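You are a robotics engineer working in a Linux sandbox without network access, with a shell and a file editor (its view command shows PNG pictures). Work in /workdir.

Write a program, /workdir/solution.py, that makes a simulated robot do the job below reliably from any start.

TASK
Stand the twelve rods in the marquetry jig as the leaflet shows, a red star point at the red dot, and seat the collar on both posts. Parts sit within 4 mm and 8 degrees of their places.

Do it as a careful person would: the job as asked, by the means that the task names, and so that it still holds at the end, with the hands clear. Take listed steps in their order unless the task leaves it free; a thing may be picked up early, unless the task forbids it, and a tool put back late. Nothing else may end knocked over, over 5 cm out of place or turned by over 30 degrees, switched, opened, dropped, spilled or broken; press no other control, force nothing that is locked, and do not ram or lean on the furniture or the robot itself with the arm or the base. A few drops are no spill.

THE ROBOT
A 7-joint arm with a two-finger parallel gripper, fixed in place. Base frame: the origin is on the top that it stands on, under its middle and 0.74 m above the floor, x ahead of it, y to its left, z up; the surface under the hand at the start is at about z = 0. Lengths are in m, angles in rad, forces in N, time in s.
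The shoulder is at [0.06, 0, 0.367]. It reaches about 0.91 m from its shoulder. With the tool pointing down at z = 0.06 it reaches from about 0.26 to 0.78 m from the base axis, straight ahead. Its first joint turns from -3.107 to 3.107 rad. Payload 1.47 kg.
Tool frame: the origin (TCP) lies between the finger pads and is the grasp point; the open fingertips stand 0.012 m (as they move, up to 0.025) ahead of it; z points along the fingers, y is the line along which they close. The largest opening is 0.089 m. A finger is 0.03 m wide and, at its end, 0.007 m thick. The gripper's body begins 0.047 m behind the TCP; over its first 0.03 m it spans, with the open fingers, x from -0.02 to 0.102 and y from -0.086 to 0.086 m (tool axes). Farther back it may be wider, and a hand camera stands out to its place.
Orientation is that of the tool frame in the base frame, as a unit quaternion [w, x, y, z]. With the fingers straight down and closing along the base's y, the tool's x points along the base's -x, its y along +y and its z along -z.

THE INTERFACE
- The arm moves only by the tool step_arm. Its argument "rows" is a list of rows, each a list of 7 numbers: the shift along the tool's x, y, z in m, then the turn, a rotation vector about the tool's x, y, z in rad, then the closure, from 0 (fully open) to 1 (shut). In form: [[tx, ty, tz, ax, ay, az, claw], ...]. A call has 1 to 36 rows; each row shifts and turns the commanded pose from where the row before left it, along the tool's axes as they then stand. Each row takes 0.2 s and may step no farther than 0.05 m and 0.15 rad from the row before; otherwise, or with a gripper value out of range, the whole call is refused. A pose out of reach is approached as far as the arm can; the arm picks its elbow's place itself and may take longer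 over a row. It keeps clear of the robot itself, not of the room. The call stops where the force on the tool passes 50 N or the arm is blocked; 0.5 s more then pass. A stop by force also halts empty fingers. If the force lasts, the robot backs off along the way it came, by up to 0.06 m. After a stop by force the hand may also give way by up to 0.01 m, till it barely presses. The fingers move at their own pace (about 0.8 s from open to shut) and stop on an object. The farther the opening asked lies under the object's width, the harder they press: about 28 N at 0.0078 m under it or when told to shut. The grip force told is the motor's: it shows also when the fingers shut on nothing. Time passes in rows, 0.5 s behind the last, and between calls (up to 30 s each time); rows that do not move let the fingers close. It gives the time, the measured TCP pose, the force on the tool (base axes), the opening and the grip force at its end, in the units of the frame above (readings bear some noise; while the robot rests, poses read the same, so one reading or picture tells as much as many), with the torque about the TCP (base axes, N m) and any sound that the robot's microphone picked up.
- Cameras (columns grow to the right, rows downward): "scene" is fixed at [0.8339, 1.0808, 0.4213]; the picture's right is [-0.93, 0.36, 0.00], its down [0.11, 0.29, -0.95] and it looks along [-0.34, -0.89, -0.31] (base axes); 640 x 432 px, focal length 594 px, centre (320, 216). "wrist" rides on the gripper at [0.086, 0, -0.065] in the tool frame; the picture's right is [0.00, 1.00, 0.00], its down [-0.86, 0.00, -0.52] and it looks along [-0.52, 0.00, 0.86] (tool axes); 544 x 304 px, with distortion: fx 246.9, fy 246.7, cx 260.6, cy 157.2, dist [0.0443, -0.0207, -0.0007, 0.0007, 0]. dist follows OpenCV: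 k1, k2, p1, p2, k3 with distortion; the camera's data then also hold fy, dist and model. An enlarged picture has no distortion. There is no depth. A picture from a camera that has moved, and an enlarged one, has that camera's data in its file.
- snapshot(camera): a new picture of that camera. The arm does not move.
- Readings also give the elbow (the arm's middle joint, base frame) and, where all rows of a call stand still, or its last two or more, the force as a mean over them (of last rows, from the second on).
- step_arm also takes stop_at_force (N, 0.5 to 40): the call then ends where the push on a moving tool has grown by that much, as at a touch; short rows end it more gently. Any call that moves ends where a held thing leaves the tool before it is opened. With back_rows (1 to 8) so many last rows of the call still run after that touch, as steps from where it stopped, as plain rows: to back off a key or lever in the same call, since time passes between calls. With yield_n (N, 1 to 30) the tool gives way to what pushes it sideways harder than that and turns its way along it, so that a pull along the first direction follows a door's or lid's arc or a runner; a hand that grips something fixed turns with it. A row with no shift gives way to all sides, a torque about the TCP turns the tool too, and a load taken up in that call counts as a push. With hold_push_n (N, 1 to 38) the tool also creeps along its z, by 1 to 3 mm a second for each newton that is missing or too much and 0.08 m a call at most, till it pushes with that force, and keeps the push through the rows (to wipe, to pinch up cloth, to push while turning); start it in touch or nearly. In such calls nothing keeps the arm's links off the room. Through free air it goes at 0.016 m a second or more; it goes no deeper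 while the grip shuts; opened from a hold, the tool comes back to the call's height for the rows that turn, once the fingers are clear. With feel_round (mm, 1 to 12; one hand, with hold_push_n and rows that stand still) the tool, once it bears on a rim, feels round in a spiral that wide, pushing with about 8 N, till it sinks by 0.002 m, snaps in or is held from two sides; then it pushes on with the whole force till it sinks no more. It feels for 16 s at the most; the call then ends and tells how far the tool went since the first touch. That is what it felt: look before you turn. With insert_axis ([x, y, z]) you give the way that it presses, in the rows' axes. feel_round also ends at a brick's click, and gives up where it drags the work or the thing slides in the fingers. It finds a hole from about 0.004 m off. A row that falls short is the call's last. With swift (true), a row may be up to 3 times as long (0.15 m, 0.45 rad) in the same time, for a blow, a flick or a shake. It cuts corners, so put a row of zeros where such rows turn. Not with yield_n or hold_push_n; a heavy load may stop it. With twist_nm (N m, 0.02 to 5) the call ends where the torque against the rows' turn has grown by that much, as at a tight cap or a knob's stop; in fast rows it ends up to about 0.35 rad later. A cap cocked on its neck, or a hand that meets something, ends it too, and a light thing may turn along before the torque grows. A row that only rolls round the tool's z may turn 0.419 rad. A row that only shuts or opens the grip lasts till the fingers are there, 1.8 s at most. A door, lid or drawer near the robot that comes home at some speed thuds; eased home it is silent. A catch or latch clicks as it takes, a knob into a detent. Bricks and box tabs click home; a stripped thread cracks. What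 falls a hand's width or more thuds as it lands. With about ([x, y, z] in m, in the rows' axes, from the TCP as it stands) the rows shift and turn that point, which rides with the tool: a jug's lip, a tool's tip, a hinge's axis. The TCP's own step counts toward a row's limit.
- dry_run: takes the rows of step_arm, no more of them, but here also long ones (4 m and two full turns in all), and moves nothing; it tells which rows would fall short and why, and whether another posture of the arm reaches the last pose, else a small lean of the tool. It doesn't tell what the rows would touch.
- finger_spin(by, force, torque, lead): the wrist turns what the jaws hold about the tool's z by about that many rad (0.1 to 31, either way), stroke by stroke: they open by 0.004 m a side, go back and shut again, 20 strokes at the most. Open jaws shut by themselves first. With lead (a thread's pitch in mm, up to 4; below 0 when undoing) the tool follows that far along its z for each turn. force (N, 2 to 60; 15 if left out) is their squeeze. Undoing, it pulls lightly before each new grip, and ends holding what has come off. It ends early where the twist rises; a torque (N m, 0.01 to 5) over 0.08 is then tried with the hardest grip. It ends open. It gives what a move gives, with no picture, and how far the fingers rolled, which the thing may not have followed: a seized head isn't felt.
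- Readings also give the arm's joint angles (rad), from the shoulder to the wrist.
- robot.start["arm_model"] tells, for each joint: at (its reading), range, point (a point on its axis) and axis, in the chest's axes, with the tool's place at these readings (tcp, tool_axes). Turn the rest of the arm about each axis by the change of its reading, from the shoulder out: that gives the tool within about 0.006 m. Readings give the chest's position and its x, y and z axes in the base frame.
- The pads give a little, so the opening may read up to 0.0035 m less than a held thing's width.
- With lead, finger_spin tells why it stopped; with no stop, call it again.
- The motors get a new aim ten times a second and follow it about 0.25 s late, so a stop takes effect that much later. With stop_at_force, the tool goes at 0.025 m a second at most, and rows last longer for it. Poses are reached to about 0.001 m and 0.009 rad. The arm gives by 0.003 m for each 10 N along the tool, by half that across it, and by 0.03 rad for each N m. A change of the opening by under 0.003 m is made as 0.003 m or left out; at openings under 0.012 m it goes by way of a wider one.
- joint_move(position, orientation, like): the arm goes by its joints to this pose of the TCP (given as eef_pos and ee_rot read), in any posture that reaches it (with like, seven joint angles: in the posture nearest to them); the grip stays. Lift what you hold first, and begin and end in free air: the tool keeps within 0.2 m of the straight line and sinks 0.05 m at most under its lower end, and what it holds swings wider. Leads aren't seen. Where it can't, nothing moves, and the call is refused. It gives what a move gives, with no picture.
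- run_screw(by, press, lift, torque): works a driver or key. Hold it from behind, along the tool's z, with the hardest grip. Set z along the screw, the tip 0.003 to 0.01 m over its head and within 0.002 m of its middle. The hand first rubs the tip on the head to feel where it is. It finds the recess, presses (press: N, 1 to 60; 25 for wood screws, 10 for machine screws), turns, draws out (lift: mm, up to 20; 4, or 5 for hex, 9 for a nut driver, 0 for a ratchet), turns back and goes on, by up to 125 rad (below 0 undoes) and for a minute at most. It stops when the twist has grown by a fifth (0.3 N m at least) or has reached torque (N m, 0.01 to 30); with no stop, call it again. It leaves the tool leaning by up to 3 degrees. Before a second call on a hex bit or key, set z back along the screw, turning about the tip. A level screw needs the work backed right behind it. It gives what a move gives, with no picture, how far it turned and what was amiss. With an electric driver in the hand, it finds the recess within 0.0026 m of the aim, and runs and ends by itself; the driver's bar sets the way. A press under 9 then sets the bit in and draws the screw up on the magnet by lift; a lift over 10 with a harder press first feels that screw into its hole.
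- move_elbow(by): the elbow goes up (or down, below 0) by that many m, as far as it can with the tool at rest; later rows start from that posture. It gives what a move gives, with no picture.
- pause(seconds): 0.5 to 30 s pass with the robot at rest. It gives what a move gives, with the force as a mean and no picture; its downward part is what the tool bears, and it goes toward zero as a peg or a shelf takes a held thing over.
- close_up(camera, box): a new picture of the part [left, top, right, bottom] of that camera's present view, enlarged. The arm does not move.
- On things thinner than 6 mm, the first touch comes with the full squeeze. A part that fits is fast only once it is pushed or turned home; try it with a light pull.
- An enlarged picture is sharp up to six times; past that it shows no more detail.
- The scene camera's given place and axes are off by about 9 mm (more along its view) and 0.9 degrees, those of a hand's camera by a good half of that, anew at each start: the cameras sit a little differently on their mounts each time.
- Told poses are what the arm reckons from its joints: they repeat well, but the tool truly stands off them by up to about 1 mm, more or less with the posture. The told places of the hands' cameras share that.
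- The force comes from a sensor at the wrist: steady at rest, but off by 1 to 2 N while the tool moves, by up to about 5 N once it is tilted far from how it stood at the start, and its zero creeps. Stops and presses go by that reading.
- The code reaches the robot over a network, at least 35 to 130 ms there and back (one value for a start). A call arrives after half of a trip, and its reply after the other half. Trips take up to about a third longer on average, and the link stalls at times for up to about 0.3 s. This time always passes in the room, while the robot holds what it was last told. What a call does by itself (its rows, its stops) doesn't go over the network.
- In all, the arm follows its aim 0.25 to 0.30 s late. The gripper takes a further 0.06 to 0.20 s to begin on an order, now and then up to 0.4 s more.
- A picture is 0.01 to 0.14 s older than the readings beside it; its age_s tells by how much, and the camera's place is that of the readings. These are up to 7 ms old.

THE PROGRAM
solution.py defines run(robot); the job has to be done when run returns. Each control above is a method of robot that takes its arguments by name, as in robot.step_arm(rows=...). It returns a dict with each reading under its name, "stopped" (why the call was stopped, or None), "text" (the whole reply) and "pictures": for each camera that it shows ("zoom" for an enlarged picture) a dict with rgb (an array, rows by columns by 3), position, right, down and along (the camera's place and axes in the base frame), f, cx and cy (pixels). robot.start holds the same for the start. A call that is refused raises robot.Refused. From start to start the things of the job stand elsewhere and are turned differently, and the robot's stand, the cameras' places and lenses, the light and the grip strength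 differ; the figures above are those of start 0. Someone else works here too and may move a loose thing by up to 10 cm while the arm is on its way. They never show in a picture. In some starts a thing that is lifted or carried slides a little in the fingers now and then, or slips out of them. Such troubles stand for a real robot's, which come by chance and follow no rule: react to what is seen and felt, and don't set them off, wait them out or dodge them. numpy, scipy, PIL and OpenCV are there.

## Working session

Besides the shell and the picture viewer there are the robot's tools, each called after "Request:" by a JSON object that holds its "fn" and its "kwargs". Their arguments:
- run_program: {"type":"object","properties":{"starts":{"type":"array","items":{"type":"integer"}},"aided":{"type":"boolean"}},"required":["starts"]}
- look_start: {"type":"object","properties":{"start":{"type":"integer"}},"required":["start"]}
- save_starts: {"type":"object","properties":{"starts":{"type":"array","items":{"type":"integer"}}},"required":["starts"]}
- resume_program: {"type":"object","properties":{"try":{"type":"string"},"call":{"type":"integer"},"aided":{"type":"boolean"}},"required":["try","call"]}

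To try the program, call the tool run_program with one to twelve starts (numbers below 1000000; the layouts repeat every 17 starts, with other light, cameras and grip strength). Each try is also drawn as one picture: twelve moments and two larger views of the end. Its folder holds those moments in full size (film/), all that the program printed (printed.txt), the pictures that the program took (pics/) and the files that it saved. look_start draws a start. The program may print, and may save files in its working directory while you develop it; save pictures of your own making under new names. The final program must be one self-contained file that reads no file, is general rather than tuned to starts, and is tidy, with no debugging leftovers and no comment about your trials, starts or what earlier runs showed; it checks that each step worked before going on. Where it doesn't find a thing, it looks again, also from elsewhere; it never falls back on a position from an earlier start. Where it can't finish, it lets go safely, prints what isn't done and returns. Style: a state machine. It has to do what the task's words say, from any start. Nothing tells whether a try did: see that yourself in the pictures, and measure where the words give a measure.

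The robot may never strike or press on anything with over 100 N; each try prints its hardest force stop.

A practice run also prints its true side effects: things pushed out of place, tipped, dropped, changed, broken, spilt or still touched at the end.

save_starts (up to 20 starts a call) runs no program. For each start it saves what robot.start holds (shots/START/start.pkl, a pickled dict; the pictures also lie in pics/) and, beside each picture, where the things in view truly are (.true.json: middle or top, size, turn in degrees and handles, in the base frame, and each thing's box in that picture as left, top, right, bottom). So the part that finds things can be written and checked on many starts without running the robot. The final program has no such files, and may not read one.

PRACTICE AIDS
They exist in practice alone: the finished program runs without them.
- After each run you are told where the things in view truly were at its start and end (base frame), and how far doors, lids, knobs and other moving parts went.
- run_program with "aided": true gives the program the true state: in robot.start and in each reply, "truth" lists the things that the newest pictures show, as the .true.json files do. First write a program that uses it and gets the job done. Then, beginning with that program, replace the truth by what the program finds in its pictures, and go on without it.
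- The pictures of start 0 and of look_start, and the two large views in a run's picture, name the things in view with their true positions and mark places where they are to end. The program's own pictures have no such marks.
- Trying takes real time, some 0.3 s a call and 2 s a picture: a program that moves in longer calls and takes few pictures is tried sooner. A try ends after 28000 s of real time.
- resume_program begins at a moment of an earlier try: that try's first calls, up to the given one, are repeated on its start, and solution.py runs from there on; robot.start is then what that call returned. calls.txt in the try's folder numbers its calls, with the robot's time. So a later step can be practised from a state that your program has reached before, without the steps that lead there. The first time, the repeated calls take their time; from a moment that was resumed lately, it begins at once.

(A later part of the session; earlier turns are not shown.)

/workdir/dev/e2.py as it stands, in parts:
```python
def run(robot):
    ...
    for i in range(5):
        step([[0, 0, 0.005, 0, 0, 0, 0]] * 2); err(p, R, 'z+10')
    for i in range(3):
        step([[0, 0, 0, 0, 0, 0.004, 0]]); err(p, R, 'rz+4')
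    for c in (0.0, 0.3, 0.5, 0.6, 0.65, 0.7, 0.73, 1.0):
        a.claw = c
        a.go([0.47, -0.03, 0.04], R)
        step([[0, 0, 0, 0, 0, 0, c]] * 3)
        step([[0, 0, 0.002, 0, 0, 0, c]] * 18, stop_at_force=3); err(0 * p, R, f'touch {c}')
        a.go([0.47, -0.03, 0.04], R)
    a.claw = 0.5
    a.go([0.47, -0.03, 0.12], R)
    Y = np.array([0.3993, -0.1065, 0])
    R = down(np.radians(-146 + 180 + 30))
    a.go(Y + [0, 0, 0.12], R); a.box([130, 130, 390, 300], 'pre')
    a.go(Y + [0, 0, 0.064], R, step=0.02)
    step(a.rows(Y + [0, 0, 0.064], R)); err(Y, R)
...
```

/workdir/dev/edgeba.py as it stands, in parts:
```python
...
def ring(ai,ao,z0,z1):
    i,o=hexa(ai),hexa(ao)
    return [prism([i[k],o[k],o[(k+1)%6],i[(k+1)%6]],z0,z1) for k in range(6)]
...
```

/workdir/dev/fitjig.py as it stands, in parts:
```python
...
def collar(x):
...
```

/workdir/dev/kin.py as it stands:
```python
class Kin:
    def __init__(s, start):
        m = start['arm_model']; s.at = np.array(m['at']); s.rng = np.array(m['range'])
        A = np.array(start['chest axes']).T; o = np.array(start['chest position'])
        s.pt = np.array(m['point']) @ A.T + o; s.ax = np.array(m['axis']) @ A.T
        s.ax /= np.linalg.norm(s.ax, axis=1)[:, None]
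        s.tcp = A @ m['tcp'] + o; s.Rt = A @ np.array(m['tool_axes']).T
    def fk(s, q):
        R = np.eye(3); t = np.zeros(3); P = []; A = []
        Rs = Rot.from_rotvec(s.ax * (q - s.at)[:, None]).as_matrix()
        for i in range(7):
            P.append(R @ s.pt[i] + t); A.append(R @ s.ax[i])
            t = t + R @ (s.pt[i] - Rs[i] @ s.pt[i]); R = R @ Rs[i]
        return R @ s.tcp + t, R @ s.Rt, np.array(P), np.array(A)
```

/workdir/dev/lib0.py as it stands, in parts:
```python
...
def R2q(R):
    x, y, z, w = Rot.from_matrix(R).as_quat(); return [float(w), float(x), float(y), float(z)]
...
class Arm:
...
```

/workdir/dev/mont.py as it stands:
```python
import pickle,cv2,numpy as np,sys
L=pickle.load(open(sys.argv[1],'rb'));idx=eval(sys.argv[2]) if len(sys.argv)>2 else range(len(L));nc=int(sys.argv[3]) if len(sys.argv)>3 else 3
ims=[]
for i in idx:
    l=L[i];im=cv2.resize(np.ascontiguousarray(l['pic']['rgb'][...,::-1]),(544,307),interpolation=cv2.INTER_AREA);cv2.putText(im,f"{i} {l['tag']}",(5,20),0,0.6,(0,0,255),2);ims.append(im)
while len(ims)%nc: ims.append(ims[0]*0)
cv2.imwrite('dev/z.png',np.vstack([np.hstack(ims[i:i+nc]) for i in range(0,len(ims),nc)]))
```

View /workdir/dev/z.png

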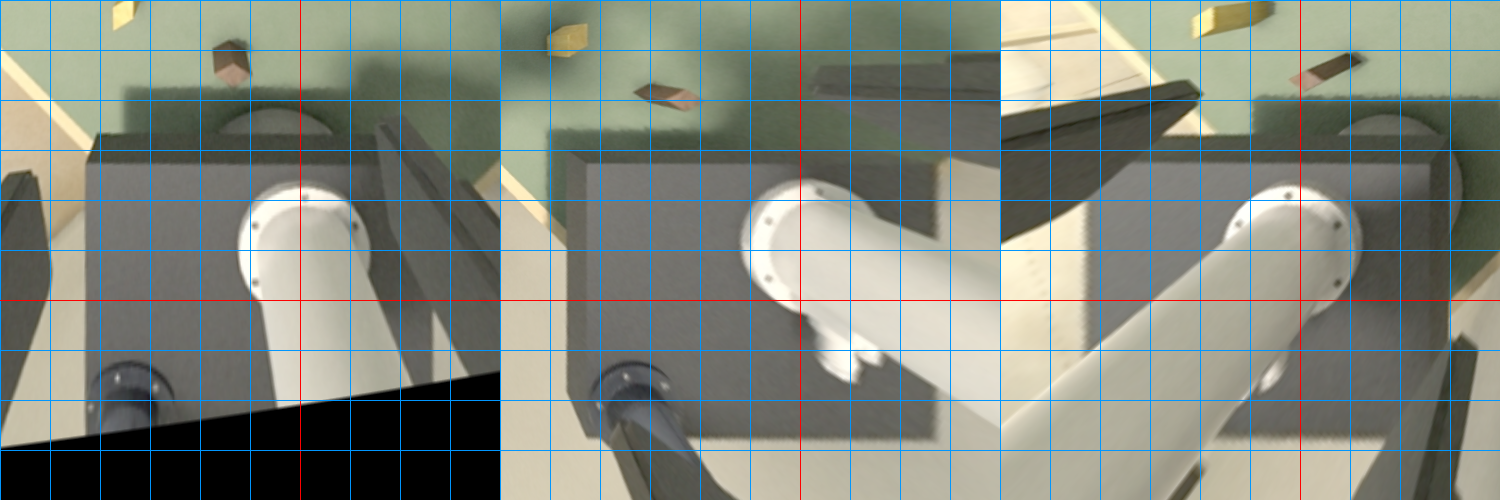

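View /workdir/dev/z2.png

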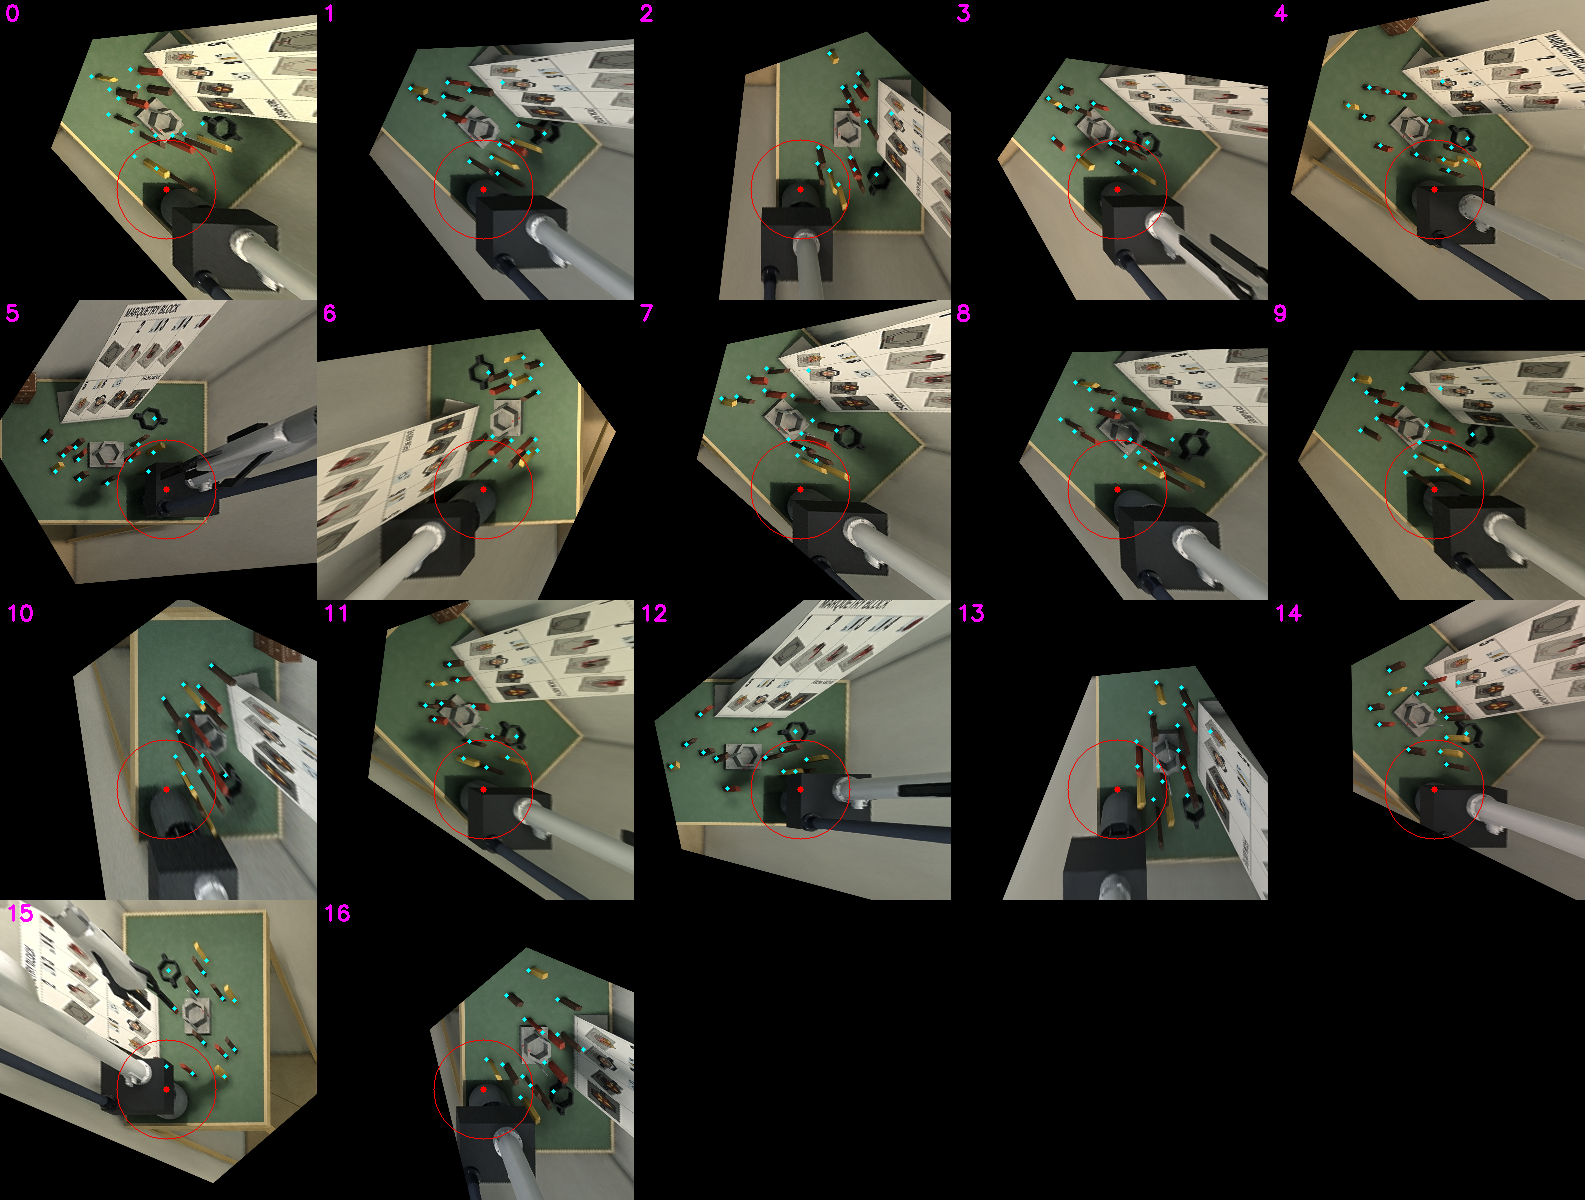

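```bash
cd /workdir
python3 -c "
import cv2, numpy as np
rng=[6,15,10,13,12,16]
ims=[cv2.imread(f'shots/{i}/pics/000_scene.png') for i in rng]
for i,im in zip(rng,ims): cv2.putText(im,str(i),(5,25),0,0.9,(0,0,255),2)
cv2.imwrite(f'dev/z.png',np.vstack([np.hstack(ims[0:2]),np.hstack(ims[2:4]),np.hstack(ims[4:6])]))
"
cat > dev/e6.py <<'E'
def run(robot):
    a = Arm(robot); k = Kin(robot.start)
    def jm(q):
        p, R, _, _ = k.fk(np.array(q)); t = time.time()
        try:
            a.last = robot.joint_move(position=list(map(float, p)), orientation=R2q(R), like=list(map(float, q)))
        except robot.Refused as e:
            print('refused', e); return
        print(np.round(p, 3), 'dq', np.round(np.array(a.last['joint angles']) - q, 3), 'e', np.round((a.p - p) * 1e3, 1), a.last['time'], round(time.time() - t, 1), a.last['stopped'], [x for x in a.last if x not in robot.start])
    P = np.pi
    jm([0.2, 0, 0, 2.0, 0, P - 2.0, 0])
    jm([0.2, 0.3, 0, 2.2, 0, P - 2.5, 1.5])
    print(a.last['text'])
    jm([0.2, 0.35, 0, 2.22, 0, P - 2.57, 1.5])
    jm([0.7, 0.35, 0, 2.22, 0, P - 2.57, -1.5])
    jm([0.7, 0.9, 0, 1.0, 0, P - 2.4, 0])
    jm([0.7, -0.1, 0, 2.8, 0, P - 2.7, 0])
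    jm([0.7, -0.1, 0.3, 2.8, 0, P - 2.7, 0])
    jm([0.5, 0.1, 0, 2.9, 0, P - 2.7, 0])
    jm([0.5, 0.1, 0, 2.9, 0, P - 2.7, 2.9])
    jm([0.5, 0.1, 0, 2.9, 0, P - 2.7, -2.9])
E
cat dev/lib0.py dev/kin.py dev/e6.py > solution.py
```

```text
(no output)
```

View /workdir/dev/z.png

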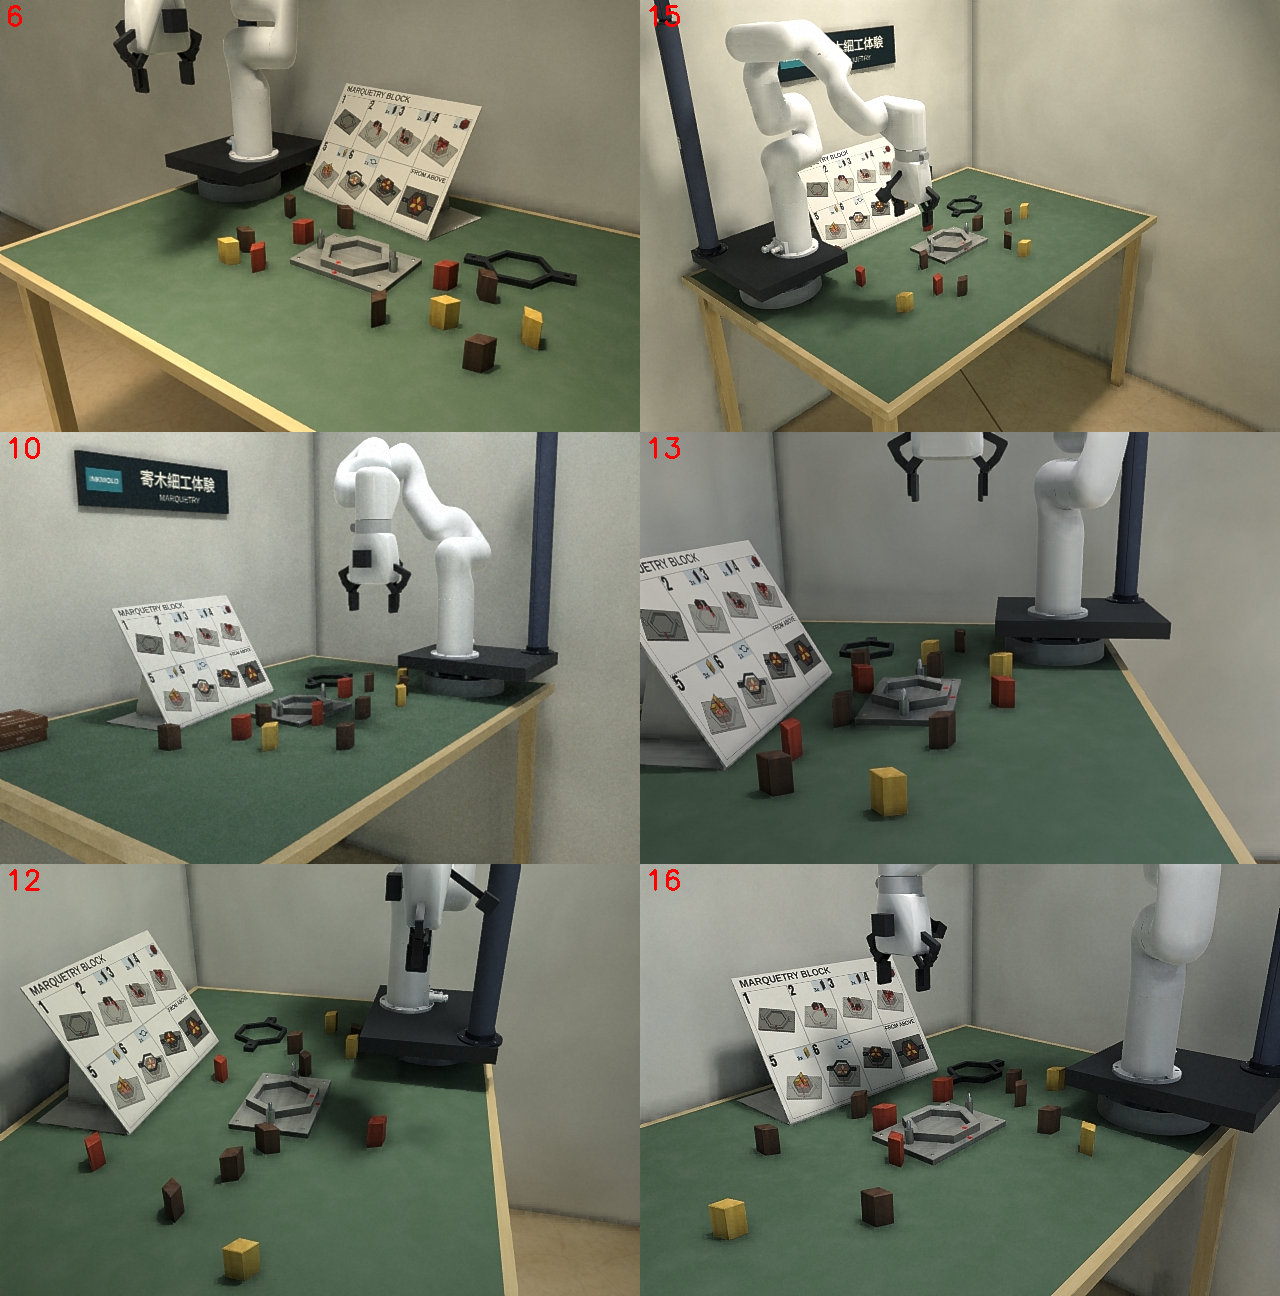

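Request:
{"fn": "run_program", "kwargs": {"starts": [0], "aided": true}}

```text
start 0: the program ran to its end; ended at 31 s after 10 calls; force stops 0; side effects: none; picture: runs/008_start0/film.png
truly, at the start (base frame, m): red marquetry rod middle [0.611, 0.288, 0.025], turned 178.0 degrees; yellow marquetry rod middle [0.261, 0.191, 0.025], turned 151.0 degrees; red marquetry rod middle [0.781, 0.219, 0.025], turned -160.0 degrees; yellow marquetry rod middle [0.741, 0.449, 0.025], turned -90.0 degrees; red marquetry rod middle [0.39, 0.067, 0.025], turned -8.0 degrees; yellow marquetry rod middle [0.399, -0.107, 0.025], turned -146.0 degrees; brown marquetry rod middle [0.511, 0.347, 0.025], turned -91.0 degrees; brown marquetry rod middle [0.68, 0.171, 0.025], turned 169.0 degrees; brown marquetry rod middle [0.66, 0.343, 0.025], turned -31.0 degrees; brown marquetry rod middle [0.411, 0.211, 0.025], turned -150.0 degrees; brown marquetry rod middle [0.189, 0.062, 0.025], turned -92.0 degrees; brown marquetry rod middle [0.385, -0.037, 0.025], turned -150.0 degrees; clamping collar middle [0.461, -0.212, 0.007], turned -124.0 degrees
truly, at the end (base frame, m): red marquetry rod middle [0.611, 0.288, 0.025], turned 178.0 degrees; yellow marquetry rod middle [0.261, 0.191, 0.025], turned 151.0 degrees; red marquetry rod middle [0.781, 0.219, 0.025], turned -160.0 degrees; yellow marquetry rod middle [0.741, 0.449, 0.025], turned -90.0 degrees; red marquetry rod middle [0.39, 0.067, 0.025], turned -8.0 degrees; yellow marquetry rod middle [0.399, -0.107, 0.025], turned -146.0 degrees; brown marquetry rod middle [0.511, 0.347, 0.025], turned -91.0 degrees; brown marquetry rod middle [0.68, 0.171, 0.025], turned 169.0 degrees; brown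 marquetry rod middle [0.66, 0.343, 0.025], turned -31.0 degrees; brown marquetry rod middle [0.411, 0.211, 0.025], turned -150.0 degrees; brown marquetry rod middle [0.189, 0.062, 0.025], turned -92.0 degrees; brown marquetry rod middle [0.385, -0.037, 0.025], turned -150.0 degrees; clamping collar middle [0.461, -0.212, 0.007], turned -124.0 degrees
[0.523 0.094 0.341] dq [-0.361  0.002  0.361 -0.002  0.     0.001  0.   ] e [ 0.   0.3 -0.8] 3.7 1.2 None []
[0.53  0.095 0.157] dq [-0.005  0.     0.003  0.001  0.002 -0.001  0.003] e [-0.2  0.1 -0.6] 6.2 0.8 None []
time: 6.2
eef_pos: [0.5301, 0.0954, 0.1562]
ee_rot: [0.0, 0.795, -0.607, -0.001]
contact_force: [-0.2, -0.2, -0.1]
torque: [0.03, -0.02, 0.0]
finger_gap: 0.0889
finger_force: 0.0
joint angles: [0.195, 0.3, 0.003, 2.201, 0.002, 0.641, 1.503]
elbow: [0.1942, 0.0271, 0.631]
chest position: [-0.0, -0.0001, 0.3671]
chest axes: [[1.0, 0.0, 0.0], [0.0, 1.0, 0.0], [0.0, 0.0, 1.0]]
[0.527 0.095 0.131] dq [-0.005  0.001  0.003 -0.002  0.002  0.002 -0.001] e [ 0.4 -0.1  0. ] 7.1 0.4 None []
[0.424 0.307 0.131] dq [-0.059  0.003  0.061 -0.005 -0.04   0.006  0.034] e [-0.1  0.3 -0.1] 11.2 1.3 None []
[0.669 0.513 0.291] dq [ 0.    -0.003  0.     0.007  0.002 -0.007  0.   ] e [ 0.2 -0.6 -0.9] 14.4 1.0 None []
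[0.301 0.203 0.141] dq [-0.03  -0.003  0.031  0.001  0.012  0.001 -0.009] e [ 0.  -0.   0.5] 17.9 1.2 None []
[0.236 0.261 0.139] dq [ 0.106 -0.001 -0.11   0.001 -0.035 -0.002  0.03 ] e [-0.4  0.5  0.4] 19.1 0.4 None []
[0.241 0.099 0.067] dq [ 0.045 -0.001 -0.042  0.002  0.019 -0.004 -0.012] e [-0.3 -0.3 -0.4] 20.2 0.4 None []
[0.241 0.099 0.067] dq [ 0.052  0.001 -0.049  0.001  0.012 -0.004 -0.008] e [-0.1 -0.3 -0.5] 24.2 1.4 None []
[0.241 0.099 0.067] dq [-0.064 -0.001  0.058  0.002 -0.01  -0.004  0.008] e [-0.1  0.2 -0.1] 31.4 2.4 None []
```

```bash
cd /workdir
python3 - <<'E'
import pickle,numpy as np,glob
from scipy.spatial.transform import Rotation as Rot
np.set_printoptions(precision=5,suppress=True)
o=[]
for f in ['runs/003_start0/log.pkl','runs/004_start0/log.pkl','runs/007_start0/log.pkl']:
    for l in pickle.load(open(f,'rb')):
        p=l['pic']
        if p['rgb'].shape[1]!=544: continue
        A=np.array([p['right'],p['down'],p['along']]).T
        o.append(np.r_[l['R'].T@(p['position']-l['p']),(l['R'].T@A).T.ravel()])
o=np.array(o);print(len(o),o.mean(0),o.std(0),sep='\n')
E
mkdir -p src; cat > src/10_base.py <<'E'
"""Assemble the marquetry block: twelve rhombic rods into the jig, then the collar.

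The hand camera is calibrated on the jig, every part is found by fitting its known
shape to the pictures, and a state machine picks, places and checks one part at a time.
"""
from dataclasses import dataclass

import cv2
import numpy as np
from scipy.ndimage import map_coordinates, maximum_filter
from scipy.spatial.transform import Rotation

MM = 1e-3
DEG = np.pi / 180


class Trouble(Exception):
    """A step did not go as planned."""


# ---------------------------------------------------------------- frames

def frame(position=(0, 0, 0), turn=(0, 0, 0)):
    """A 4x4 pose from a position and a rotation vector."""
    pose = np.eye(4)
    pose[:3, :3] = Rotation.from_rotvec(np.array(turn, float)).as_matrix()
    pose[:3, 3] = position
    return pose


def flat(x, y, yaw=0.0, z=0.0):
    return frame((x, y, z), (0, 0, yaw))


def raised(pose, by):
    return frame((0, 0, by)) @ pose


def inverse(pose):
    return np.linalg.inv(pose)


def carry(pose, points):
    """Points of a frame in its parent's axes; a stack of poses gives a stack of point sets."""
    return points @ np.swapaxes(pose[..., :3, :3], -1, -2) + pose[..., None, :3, 3]


def turn_of(pose):
    return Rotation.from_matrix(pose[..., :3, :3]).as_rotvec()


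def yaw_of(pose):
    return np.arctan2(pose[1, 0], pose[0, 0])


def tilt_of(pose):
    """The angle between the frame's z and the vertical, whichever way up it is."""
    return np.arccos(min(1.0, abs(pose[2, 2])))


def wrap(angle, period=2 * np.pi):
    return (angle + period / 2) % period - period / 2


def heading(angle):
    return np.array([np.cos(angle), np.sin(angle), 0.0])


def apart(a, b):
    """The level distance between two poses."""
    return np.linalg.norm(a[:2, 3] - b[:2, 3])


def blend(a, b, share):
    """The pose that lies a share of the straight way from a to b."""
    pose = a @ frame(turn=share * turn_of(inverse(a) @ b))
    pose[:3, 3] = a[:3, 3] + share * (b[:3, 3] - a[:3, 3])
    return pose


def hand_down(position, yaw, pitch=0.0):
    """A tool pose with the fingers down and the camera toward yaw; pitch swings the fingers that way."""
    return frame(position, (0, 0, yaw)) @ frame(turn=(np.pi, 0, 0)) @ frame(turn=(0, pitch, 0))

E
cat > src/30_arm.py <<'E'

# ---------------------------------------------------------------- the arm

class Kinematics:
    """Forward and inverse kinematics, for many postures at once."""

    def __init__(self, start):
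        model = start["arm_model"]
        axes, origin = np.array(start["chest axes"]).T, np.array(start["chest position"])
        self.zero = np.array(model["at"])
        self.low, self.high = np.array(model["range"]).T
        self.points = np.array(model["point"]) @ axes.T + origin
        self.axes = np.array(model["axis"]) @ axes.T
        self.axes /= np.linalg.norm(self.axes, axis=1, keepdims=True)
        self.tool = np.eye(4)
        self.tool[:3, :3] = Rotation.from_matrix(axes @ np.array(model["tool_axes"]).T).as_matrix()
        self.tool[:3, 3] = axes @ model["tcp"] + origin
        self.shoulder = self.points[0]
        self.cross = np.array([np.cross(np.eye(3), axis) for axis in self.axes])

    def forward(self, postures):
        """Tool poses, and a point on each joint's axis with that axis."""
        angles = np.atleast_2d(postures) - self.zero
        pose = np.tile(np.eye(4), (len(angles), 1, 1))
        points, axes = [], []
        for point, axis, cross, angle in zip(self.points, self.axes, self.cross, angles.T):
            points.append(pose[:, :3, :3] @ point + pose[:, :3, 3])
            axes.append(pose[:, :3, :3] @ axis)
            step = np.tile(np.eye(4), (len(angles), 1, 1))
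            step[:, :3, :3] += (np.sin(angle)[:, None, None] * cross
                                + (1 - np.cos(angle))[:, None, None] * (cross @ cross))
            step[:, :3, 3] = point - step[:, :3, :3] @ point
            pose = pose @ step
        return pose @ self.tool, np.stack(points, 1), np.stack(axes, 1)

    def azimuth(self, position):
        offset = position[..., :2] - self.shoulder[:2]
        return np.arctan2(offset[..., 1], offset[..., 0])

    def radius(self, position):
        return np.linalg.norm(position[..., :2] - self.shoulder[:2], axis=-1)

    def solve(self, poses, seeds=None):
        """Elbow-up postures for the poses, and which of them are within reach."""
        poses = np.reshape(poses, (-1, 4, 4))
        if seeds is None:
            azimuth = self.azimuth(poses[:, :3, 3] - 0.2 * poses[:, :3, 2])
            q = np.tile([0, 0.3, 0, 2.0, 0, np.pi - 2.3, 0], (len(poses), 1))
            q[:, 0] = azimuth
            q[:, 6] = wrap(azimuth - np.arctan2(poses[:, 1, 1], poses[:, 0, 1]) - np.pi / 2)
        else:
            q = np.broadcast_to(seeds, (len(poses), 7)).copy()
        for step in range(45):
            tool, points, axes = self.forward(q)
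            miss = np.c_[poses[:, :3, 3] - tool[:, :3, 3],
                         0.3 * turn_of(poses[:, :3, :3] @ np.swapaxes(tool[:, :3, :3], 1, 2))]
            slope = np.concatenate([np.cross(axes, tool[:, None, :3, 3] - points), 0.3 * axes], 2)
            upright = np.array([0, 0, 1, 0, 0.15, 0, 0]) * (2e-3 if step < 30 else 0)
            normal = slope @ np.swapaxes(slope, 1, 2) + np.diag(upright + (1e-3 if step < 30 else 1e-4))
            change = np.linalg.solve(normal, slope @ miss[..., None] - (upright * q)[..., None])[..., 0]
            q = q + change / np.maximum(1, np.abs(change).max(1, keepdims=True) / 0.4)
            if seeds is None:
                q[:, 6] = wrap(q[:, 6])
            q[:, 3] = np.maximum(q[:, 3], STRETCHED)
        reached = np.linalg.norm(miss, axis=1) < 0.5 * MM
        return q, reached & np.all((q > self.low + 0.08) & (q < self.high - 0.08), axis=1)


class Arm:
    """The robot's controls, with the commanded pose and the newest readings kept at hand."""

    def __init__(self, robot):
        self.robot = robot
        self.kinematics = Kinematics(robot.start)
        self.reading = robot.start
        self.aim = self.pose
        self.closure = 0.0

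    @property
    def pose(self):
        w, x, y, z = self.reading["ee_rot"]
        return frame(self.reading["eef_pos"], Rotation.from_quat([x, y, z, w]).as_rotvec())

    @property
    def posture(self):
        return np.array(self.reading["joint angles"])

    @property
    def gap(self):
        return self.reading["finger_gap"]

    def _take(self, reading, aim):
        self.reading = reading
        short = np.linalg.norm(self.pose[:3, 3] - aim[:3, 3]) > 4 * MM
        self.aim = self.pose if reading["stopped"] else aim
        return not (reading["stopped"] or short)

    def slide(self, pose, step=0.02, force=None):
        """Move the tool straight to a pose; tell whether it got there."""
        start = self.aim
        count = int(np.ceil(max(np.linalg.norm(pose[:3, 3] - start[:3, 3]) / step,
                                np.linalg.norm(turn_of(inverse(start) @ pose)) / 0.1, 1)))
        path = [blend(start, pose, i / count) for i in range(count + 1)]
        guard = {} if force is None else {"stop_at_force": force}
        for first in range(0, count, 36):
            part = path[first:first + 37]
            moves = [inverse(a) @ b for a, b in zip(part, part[1:])]
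            rows = [[*move[:3, 3].tolist(), *turn_of(move).tolist(), self.closure] for move in moves]
            if not self._take(self.robot.step_arm(rows=rows, **guard), part[-1]):
                return False
        return True

    def swing(self, pose, posture):
        """Move by the joints to a pose, in the given posture; tell whether it got there."""
        x, y, z, w = Rotation.from_matrix(pose[:3, :3]).as_quat().tolist()
        try:
            reading = self.robot.joint_move(position=pose[:3, 3].tolist(), orientation=[w, x, y, z],
                                            like=posture.tolist())
        except self.robot.Refused:
            return False
        return self._take(reading, pose)

    def set_gap(self, gap):
        self.closure = float(np.clip(1 - gap / FULL_GAP, 0, 1))
        self._take(self.robot.step_arm(rows=[[0, 0, 0, 0, 0, 0, self.closure]]), self.aim)

    def wait(self, seconds):
        self.reading = self.robot.pause(seconds=seconds)

E
cat > dev/debug.py <<'E'


# ---- development only: record pictures and truth
import pickle as _pickle, time as _time, traceback as _tb
_LOG = []
class _Spy:
    def __init__(s, robot):
        s._r = robot; s.start = robot.start; s.Refused = robot.Refused; s.last = robot.start; s.n = 0; s.truth = robot.start.get('truth')
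        _LOG.append(dict(tag='start', start={k: v for k, v in robot.start.items() if k != 'pictures'}, pic=robot.start['pictures'].get('scene')))
    def __getattr__(s, name):
        def call(**k):
            s.n += 1
            try:
                r = getattr(s._r, name)(**k)
            except s.Refused as e:
                print(f'   [{s.n}] {name} refused: {e}'); raise
            if 'eef_pos' in r: s.last = r
            if r.get('truth'): s.truth = r['truth']
            if r.get('stopped'): print(f'   [{s.n}] {name} stopped: {r["stopped"][:110]} F {r.get("contact_force")}')
            for key in r:
                if 'sound' in key or 'heard' in key: print(f'   [{s.n}] {key}: {r[key]}')
            for cam, pic in r.get('pictures', {}).items():
                import sys
                f = sys._getframe(1); names = []
                while f and len(names) < 5:
                    names.append(f.f_code.co_name); f = f.f_back
                _LOG.append(dict(tag=f'{s.n}:' + '/'.join(names[1:4]), n=s.n, pic=pic, truth=r.get('truth'), last={k: v for k, v in s.last.items() if k not in ('pictures', 'truth', 'text', 'arm_model')}))
            return r
        return call
_run = run
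def run(robot):
    global SPY
    SPY = _Spy(robot); t = _time.time(); c = _time.process_time()
    try:
        _run(SPY)
    except Exception:
        print(_tb.format_exc())
    finally:
        _pickle.dump(_LOG, open('log.pkl', 'wb'))
        print(f'real {_time.time() - t:.0f} s, cpu {_time.process_time() - c:.0f} s')
E
cat > dev/e7.py <<'E'
STRETCHED = 0.55
FULL_GAP = 0.089
def run(robot):
    arm = Arm(robot); kin = arm.kinematics
    p = arm.pose[:3, 3].copy(); p[2] = 0.42
    arm.slide(raised(arm.pose, 0.42 - arm.pose[2, 3]), step=0.04)
    az = kin.azimuth(p); sign = np.sign(arm.posture[6])
    for s in (2.4, 0.8, -0.8, -2.4):
        pose = hand_down(p, az - s * sign); q, ok = kin.solve(pose)
        print(np.round(q[0], 2), ok, arm.swing(pose, q[0]), np.round(arm.posture, 2))
        robot.close_up(camera='wrist', box=[0, 0, 544, 304])
    robot.close_up(camera='wrist', box=[200, 50, 380, 150])
E
cat src/10_base.py src/30_arm.py dev/e7.py dev/debug.py > solution.py
```

```text
32
[ 0.08643 -0.00078 -0.06393 -0.00097  0.99999  0.0008  -0.85633 -0.0004
 -0.51643 -0.51643 -0.00121  0.85633]
[0.00019 0.0003  0.00025 0.0012  0.00003 0.00137 0.001   0.00134 0.00162
 0.00164 0.00124 0.00099]
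```

Request:
{"fn": "run_program", "kwargs": {"starts": [15], "aided": true}}

```text
start 15: the program ran to its end; ended at 11 s after 10 calls; force stops 0; side effects: none; picture: runs/009_start15/film.png
truly, at the start (base frame, m): red marquetry rod middle [0.265, -0.352, 0.025], turned 34.0 degrees; yellow marquetry rod middle [0.596, -0.407, 0.025], turned 157.0 degrees; red marquetry rod middle [0.159, -0.153, 0.025], turned -123.0 degrees; yellow marquetry rod middle [0.141, -0.349, 0.025], turned 151.0 degrees; red marquetry rod middle [0.547, -0.046, 0.025], turned -3.0 degrees; yellow marquetry rod middle [0.84, -0.236, 0.025], turned -6.0 degrees; brown marquetry rod middle [0.301, -0.41, 0.025], turned 4.0 degrees; brown marquetry rod middle [0.345, -0.221, 0.025], turned -155.0 degrees; brown marquetry rod middle [0.201, 0.001, 0.025], turned -113.0 degrees; brown marquetry rod middle [0.611, -0.333, 0.025], turned -113.0 degrees; brown marquetry rod middle [0.765, -0.221, 0.025], turned 16.0 degrees; brown marquetry rod middle [0.653, -0.177, 0.025], turned -14.0 degrees; clamping collar middle [0.779, -0.012, 0.007], turned 19.0 degrees
truly, at the end (base frame, m): red marquetry rod middle [0.265, -0.352, 0.025], turned 34.0 degrees; yellow marquetry rod middle [0.596, -0.407, 0.025], turned 157.0 degrees; red marquetry rod middle [0.159, -0.153, 0.025], turned -123.0 degrees; yellow marquetry rod middle [0.141, -0.349, 0.025], turned 151.0 degrees; red marquetry rod middle [0.547, -0.046, 0.025], turned -3.0 degrees; yellow marquetry rod middle [0.84, -0.236, 0.025], turned -6.0 degrees; brown marquetry rod middle [0.301, -0.41, 0.025], turned 4.0 degrees; brown marquetry rod middle [0.345, -0.221, 0.025], turned -155.0 degrees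; brown marquetry rod middle [0.611, -0.333, 0.025], turned -113.0 degrees; brown marquetry rod middle [0.765, -0.221, 0.025], turned 16.0 degrees; brown marquetry rod middle [0.653, -0.177, 0.025], turned -14.0 degrees; clamping collar middle [0.779, -0.012, 0.007], turned 19.0 degrees
[-1.28 -0.33 -0.    2.11  0.    1.36  2.4 ] [ True] True [-1.28 -0.33  0.    2.11  0.    1.36  2.4 ]
[-1.28 -0.33 -0.    2.11  0.    1.36  0.8 ] [ True] True [-1.29 -0.33  0.    2.11  0.    1.36  0.8 ]
[-1.28 -0.33 -0.    2.11  0.    1.36 -0.8 ] [ True] True [-1.26 -0.33 -0.01  2.11 -0.    1.36 -0.79]
[-1.28 -0.33 -0.    2.11  0.    1.36 -2.4 ] [ True] True [-1.21 -0.33 -0.06  2.11 -0.02  1.36 -2.38]
real 6 s, cpu 0 s
```

```bash
cd /workdir; cat > dev/col.py <<'E'
import pickle,numpy as np,cv2,json
np.set_printoptions(precision=2,suppress=True,linewidth=170)
H=[]
for s in range(17):
    p=pickle.load(open(f'shots/{s}/start.pkl','rb'))['pictures']['wrist']
    im=cv2.GaussianBlur(p['rgb'].astype(np.float32),(0,0),1.0)
    l=np.log(im+4);a=l[...,0]-l[...,1];b=l[...,2]-l[...,1]
    g=(a<-0.1)&(b<-0.05)
    ref=np.array([np.median(a[g]),np.median(b[g])])
    out={}
    for t in json.load(open(f'shots/{s}/pics/000_wrist.true.json'))['things']:
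        if 'box' in t and 'rod' in t['name']:
            x0,y0,x1,y1=t['box'];x,y=(x0+x1)//2,(y0+y1)//2
            if x0>1 and y0>1 and x1<543 and y1<200: out.setdefault(t['name'][0],[]).append([a[y,x],b[y,x],im[y,x,1]])
    print(s,ref,int(np.median(im[...,1][g])),{k:np.median(v,0) for k,v in out.items()})
    h=np.histogram2d(b.ravel(),a.ravel(),bins=(160,200),range=((-1.3,0.3),(-0.6,1.4)))[0]
    h=cv2.applyColorMap((np.log1p(h)*40).clip(0,255).astype(np.uint8),cv2.COLORMAP_INFERNO)[::-1].copy()
    cv2.line(h,(60,0),(60,160),(99,99,99));cv2.line(h,(0,30),(200,30),(99,99,99));cv2.putText(h,str(s),(170,20),0,0.6,(255,255,255))
    H.append(h)
H.append(H[0]*0)
cv2.imwrite('dev/z.png',cv2.resize(np.vstack([np.hstack(H[i:i+6]) for i in range(0,18,6)]),None,fx=1.3,fy=1.3))
E
python3 dev/col.py
```

```text
0 [-0.13 -0.36] 117 {'r': array([ 0.8 , -0.43, 58.24], dtype=float32), 'y': array([  0.13,  -0.72, 223.03], dtype=float32), 'b': array([ 0.27, -0.37, 69.98], dtype=float32)}
1 [-0.18 -0.25] 103 {'r': array([ 0.8 , -0.4 , 25.99], dtype=float32), 'b': array([ 0.3 , -0.26, 57.21], dtype=float32)}
2 [-0.19 -0.25] 101 {'r': array([ 0.68, -0.2 , 71.87], dtype=float32), 'b': array([ 0.23, -0.22, 48.18], dtype=float32)}
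3 [-0.16 -0.27] 122 {'r': array([ 0.91, -0.47, 28.95], dtype=float32), 'y': array([  0.09,  -0.61, 232.88], dtype=float32), 'b': array([ 0.23, -0.28, 25.89], dtype=float32)}
4 [-0.17 -0.31] 102 {'r': array([ 0.76, -0.28, 73.13], dtype=float32)}
5 [-0.21 -0.26] 88 {}
6 [-0.15 -0.33] 116 {'r': array([ 0.83, -0.41, 44.29], dtype=float32), 'y': array([  0.21,  -0.69, 206.04], dtype=float32), 'b': array([ 0.29, -0.39, 35.73], dtype=float32)}
7 [-0.18 -0.26] 134 {'r': array([ 0.89, -0.48, 49.93], dtype=float32), 'y': array([  0.16,  -0.85, 116.34], dtype=float32), 'b': array([ 0.26, -0.28, 36.12], dtype=float32)}
8 [-0.19 -0.25] 92 {'r': array([ 0.96, -0.45, 25.21], dtype=float32), 'b': array([ 0.29, -0.29, 42.35], dtype=float32)}
9 [-0.16 -0.35] 111 {'r': array([ 0.82, -0.51, 29.81], dtype=float32)}
10 [-0.21 -0.19] 103 {'r': array([ 0.82, -0.24, 40.78], dtype=float32), 'b': array([ 0.23, -0.16, 43.75], dtype=float32)}
11 [-0.19 -0.3 ] 90 {'r': array([ 0.82, -0.34, 61.11], dtype=float32), 'y': array([ 0.19, -0.82, 98.37], dtype=float32), 'b': array([ 0.28, -0.32, 24.77], dtype=float32)}
12 [-0.2  -0.26] 102 {'r': array([ 0.73, -0.27, 61.63], dtype=float32), 'y': array([  0.17,  -0.74, 101.39], dtype=float32), 'b': array([ 0.19, -0.33, 22.6 ], dtype=float32)}
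13 [-0.26 -0.17] 85 {'r': array([ 0.76, -0.22, 49.1 ], dtype=float32), 'b': array([ 0.18, -0.14, 37.77], dtype=float32)}
14 [-0.17 -0.24] 89 {'r': array([ 0.76, -0.24, 73.45], dtype=float32), 'y': array([  0.2 ,  -0.58, 166.02], dtype=float32), 'b': array([ 0.24, -0.15, 68.58], dtype=float32)}
15 [-0.2  -0.24] 126 {'r': array([ 0.72, -0.29, 72.36], dtype=float32), 'y': array([  0.17,  -0.66, 166.66], dtype=float32), 'b': array([ 0.27, -0.3 , 48.16], dtype=float32)}
16 [-0.24 -0.21] 113 {'r': array([ 0.75, -0.27, 55.99], dtype=float32), 'b': array([ 0.2 , -0.19, 58.14], dtype=float32)}
```

View /workdir/dev/z.png

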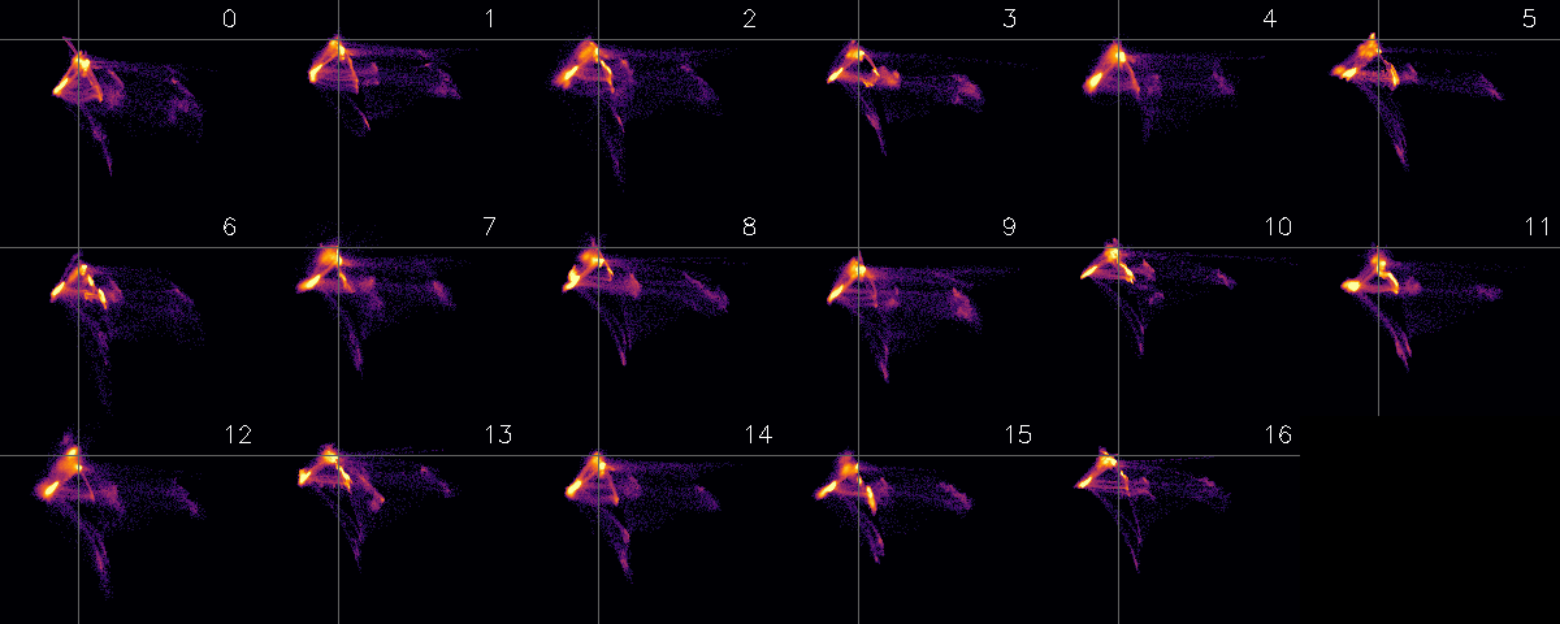

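```bash
cd /workdir
cat > dev/leaf.py <<'E'
import pickle,numpy as np,cv2
from scipy.spatial.transform import Rotation as Rot
np.set_printoptions(precision=4,suppress=True)
L=pickle.load(open('runs/007_start0/log.pkl','rb'))
c=np.array([9.9,-0.3,-1.9,-9.5,4.1,-4])*1e-3
def ray(i,u):
    p=L[i]['pic'];A=np.array([p['right'],p['down'],p['along']]).T
    x=cv2.undistortPoints(np.array([[[u[0],u[1]*304/307]]],float),np.array([[p['f'],0,p['cx']],[0,p['fy'],p['cy']],[0,0,1]]),p['dist'])[0,0]
    d=A@Rot.from_rotvec(c[3:]).as_matrix()@np.r_[x,1];return p['position']+A@c[:3],d/np.linalg.norm(d)
def tri(*o):
    M=0;b=0
    for i,u in o:
        C,d=ray(i,u);N=np.eye(3)-np.outer(d,d);M=M+N;b=b+N@C
    return np.linalg.solve(M,b)
def atz(i,u,z):
    C,d=ray(i,u);return C+d*(z-C[2])/d[2]
R=Rot.from_rotvec([0,0,np.radians(-141)]).as_matrix();loc=lambda P:R.T@(P-[0.78,-0.003,0])
print(loc(tri((9,(218,69)),(10,(170,34)),(8,(277,121)))),loc(tri((9,(312,189)),(10,(257,197)))),loc(tri((9,(110,207)),(10,(1,108)),(8,(182,241)))),loc(atz(9,(271,295),.263)),loc(atz(8,(193,133),0)))
L=pickle.load(open('runs/009_start15/log.pkl','rb'))
for l in L[1:]:
    p=l['pic'];im=np.log(cv2.GaussianBlur(p['rgb'].astype(np.float32),(0,0),1.0)+4);a=im[...,0]-im[...,1];b=im[...,2]-im[...,1];g=(a<-0.1)&(b<-0.05)
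    print(p['f'],p['cx'],p['cy'],p['rgb'].shape,np.median(a[g]),np.median(b[g]),np.median(p['rgb'][...,1][g]),p['rgb'].mean())
A,B=L[-2]['pic'],L[-1]['pic'];s=B['f']/A['f']
for off in(0,0.5):
    M=np.array([[1/s,0,A['cx']-off-(B['cx']-off)/s],[0,1/s,A['cy']-off-(B['cy']-off)/s]])
    a=cv2.warpAffine(A['rgb'].mean(2),M,(544,307),flags=cv2.INTER_CUBIC|cv2.WARP_INVERSE_MAP).astype(np.float32);b=cv2.GaussianBlur(B['rgb'].mean(2),(0,0),2).astype(np.float32)
    print(off,cv2.findTransformECC(a,b,np.eye(2,3,dtype=np.float32),cv2.MOTION_TRANSLATION)[1][:,2])
E
python3 dev/leaf.py; python3 dev/mont.py runs/009_start15/log.pkl "range(1,6)"
```

```text
[ 0.2073 -0.0937  0.0041] [-0.1972 -0.101   0.0217] [0.206  0.051  0.2587] [-0.2048  0.0492  0.263 ] [0.2066 0.0955 0.    ]
251.5 260.7 158.4 (307, 544, 3) -0.19634533 -0.24217987 120.0 107.83013787762663
251.5 260.7 158.4 (307, 544, 3) -0.20045948 -0.24737954 119.0 100.75881594494476
251.5 260.7 158.4 (307, 544, 3) -0.20097566 -0.2573874 125.0 139.5110433831513
251.5 260.7 158.4 (307, 544, 3) -0.19809961 -0.25233603 117.0 130.47387350705753
751.4 184.1 326.1 (307, 544, 3) -0.1930685 -0.24217844 118.0 105.23185516063103
0 [0.6592 0.999 ]
0.5 [-0.3364 -0.0007]
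```

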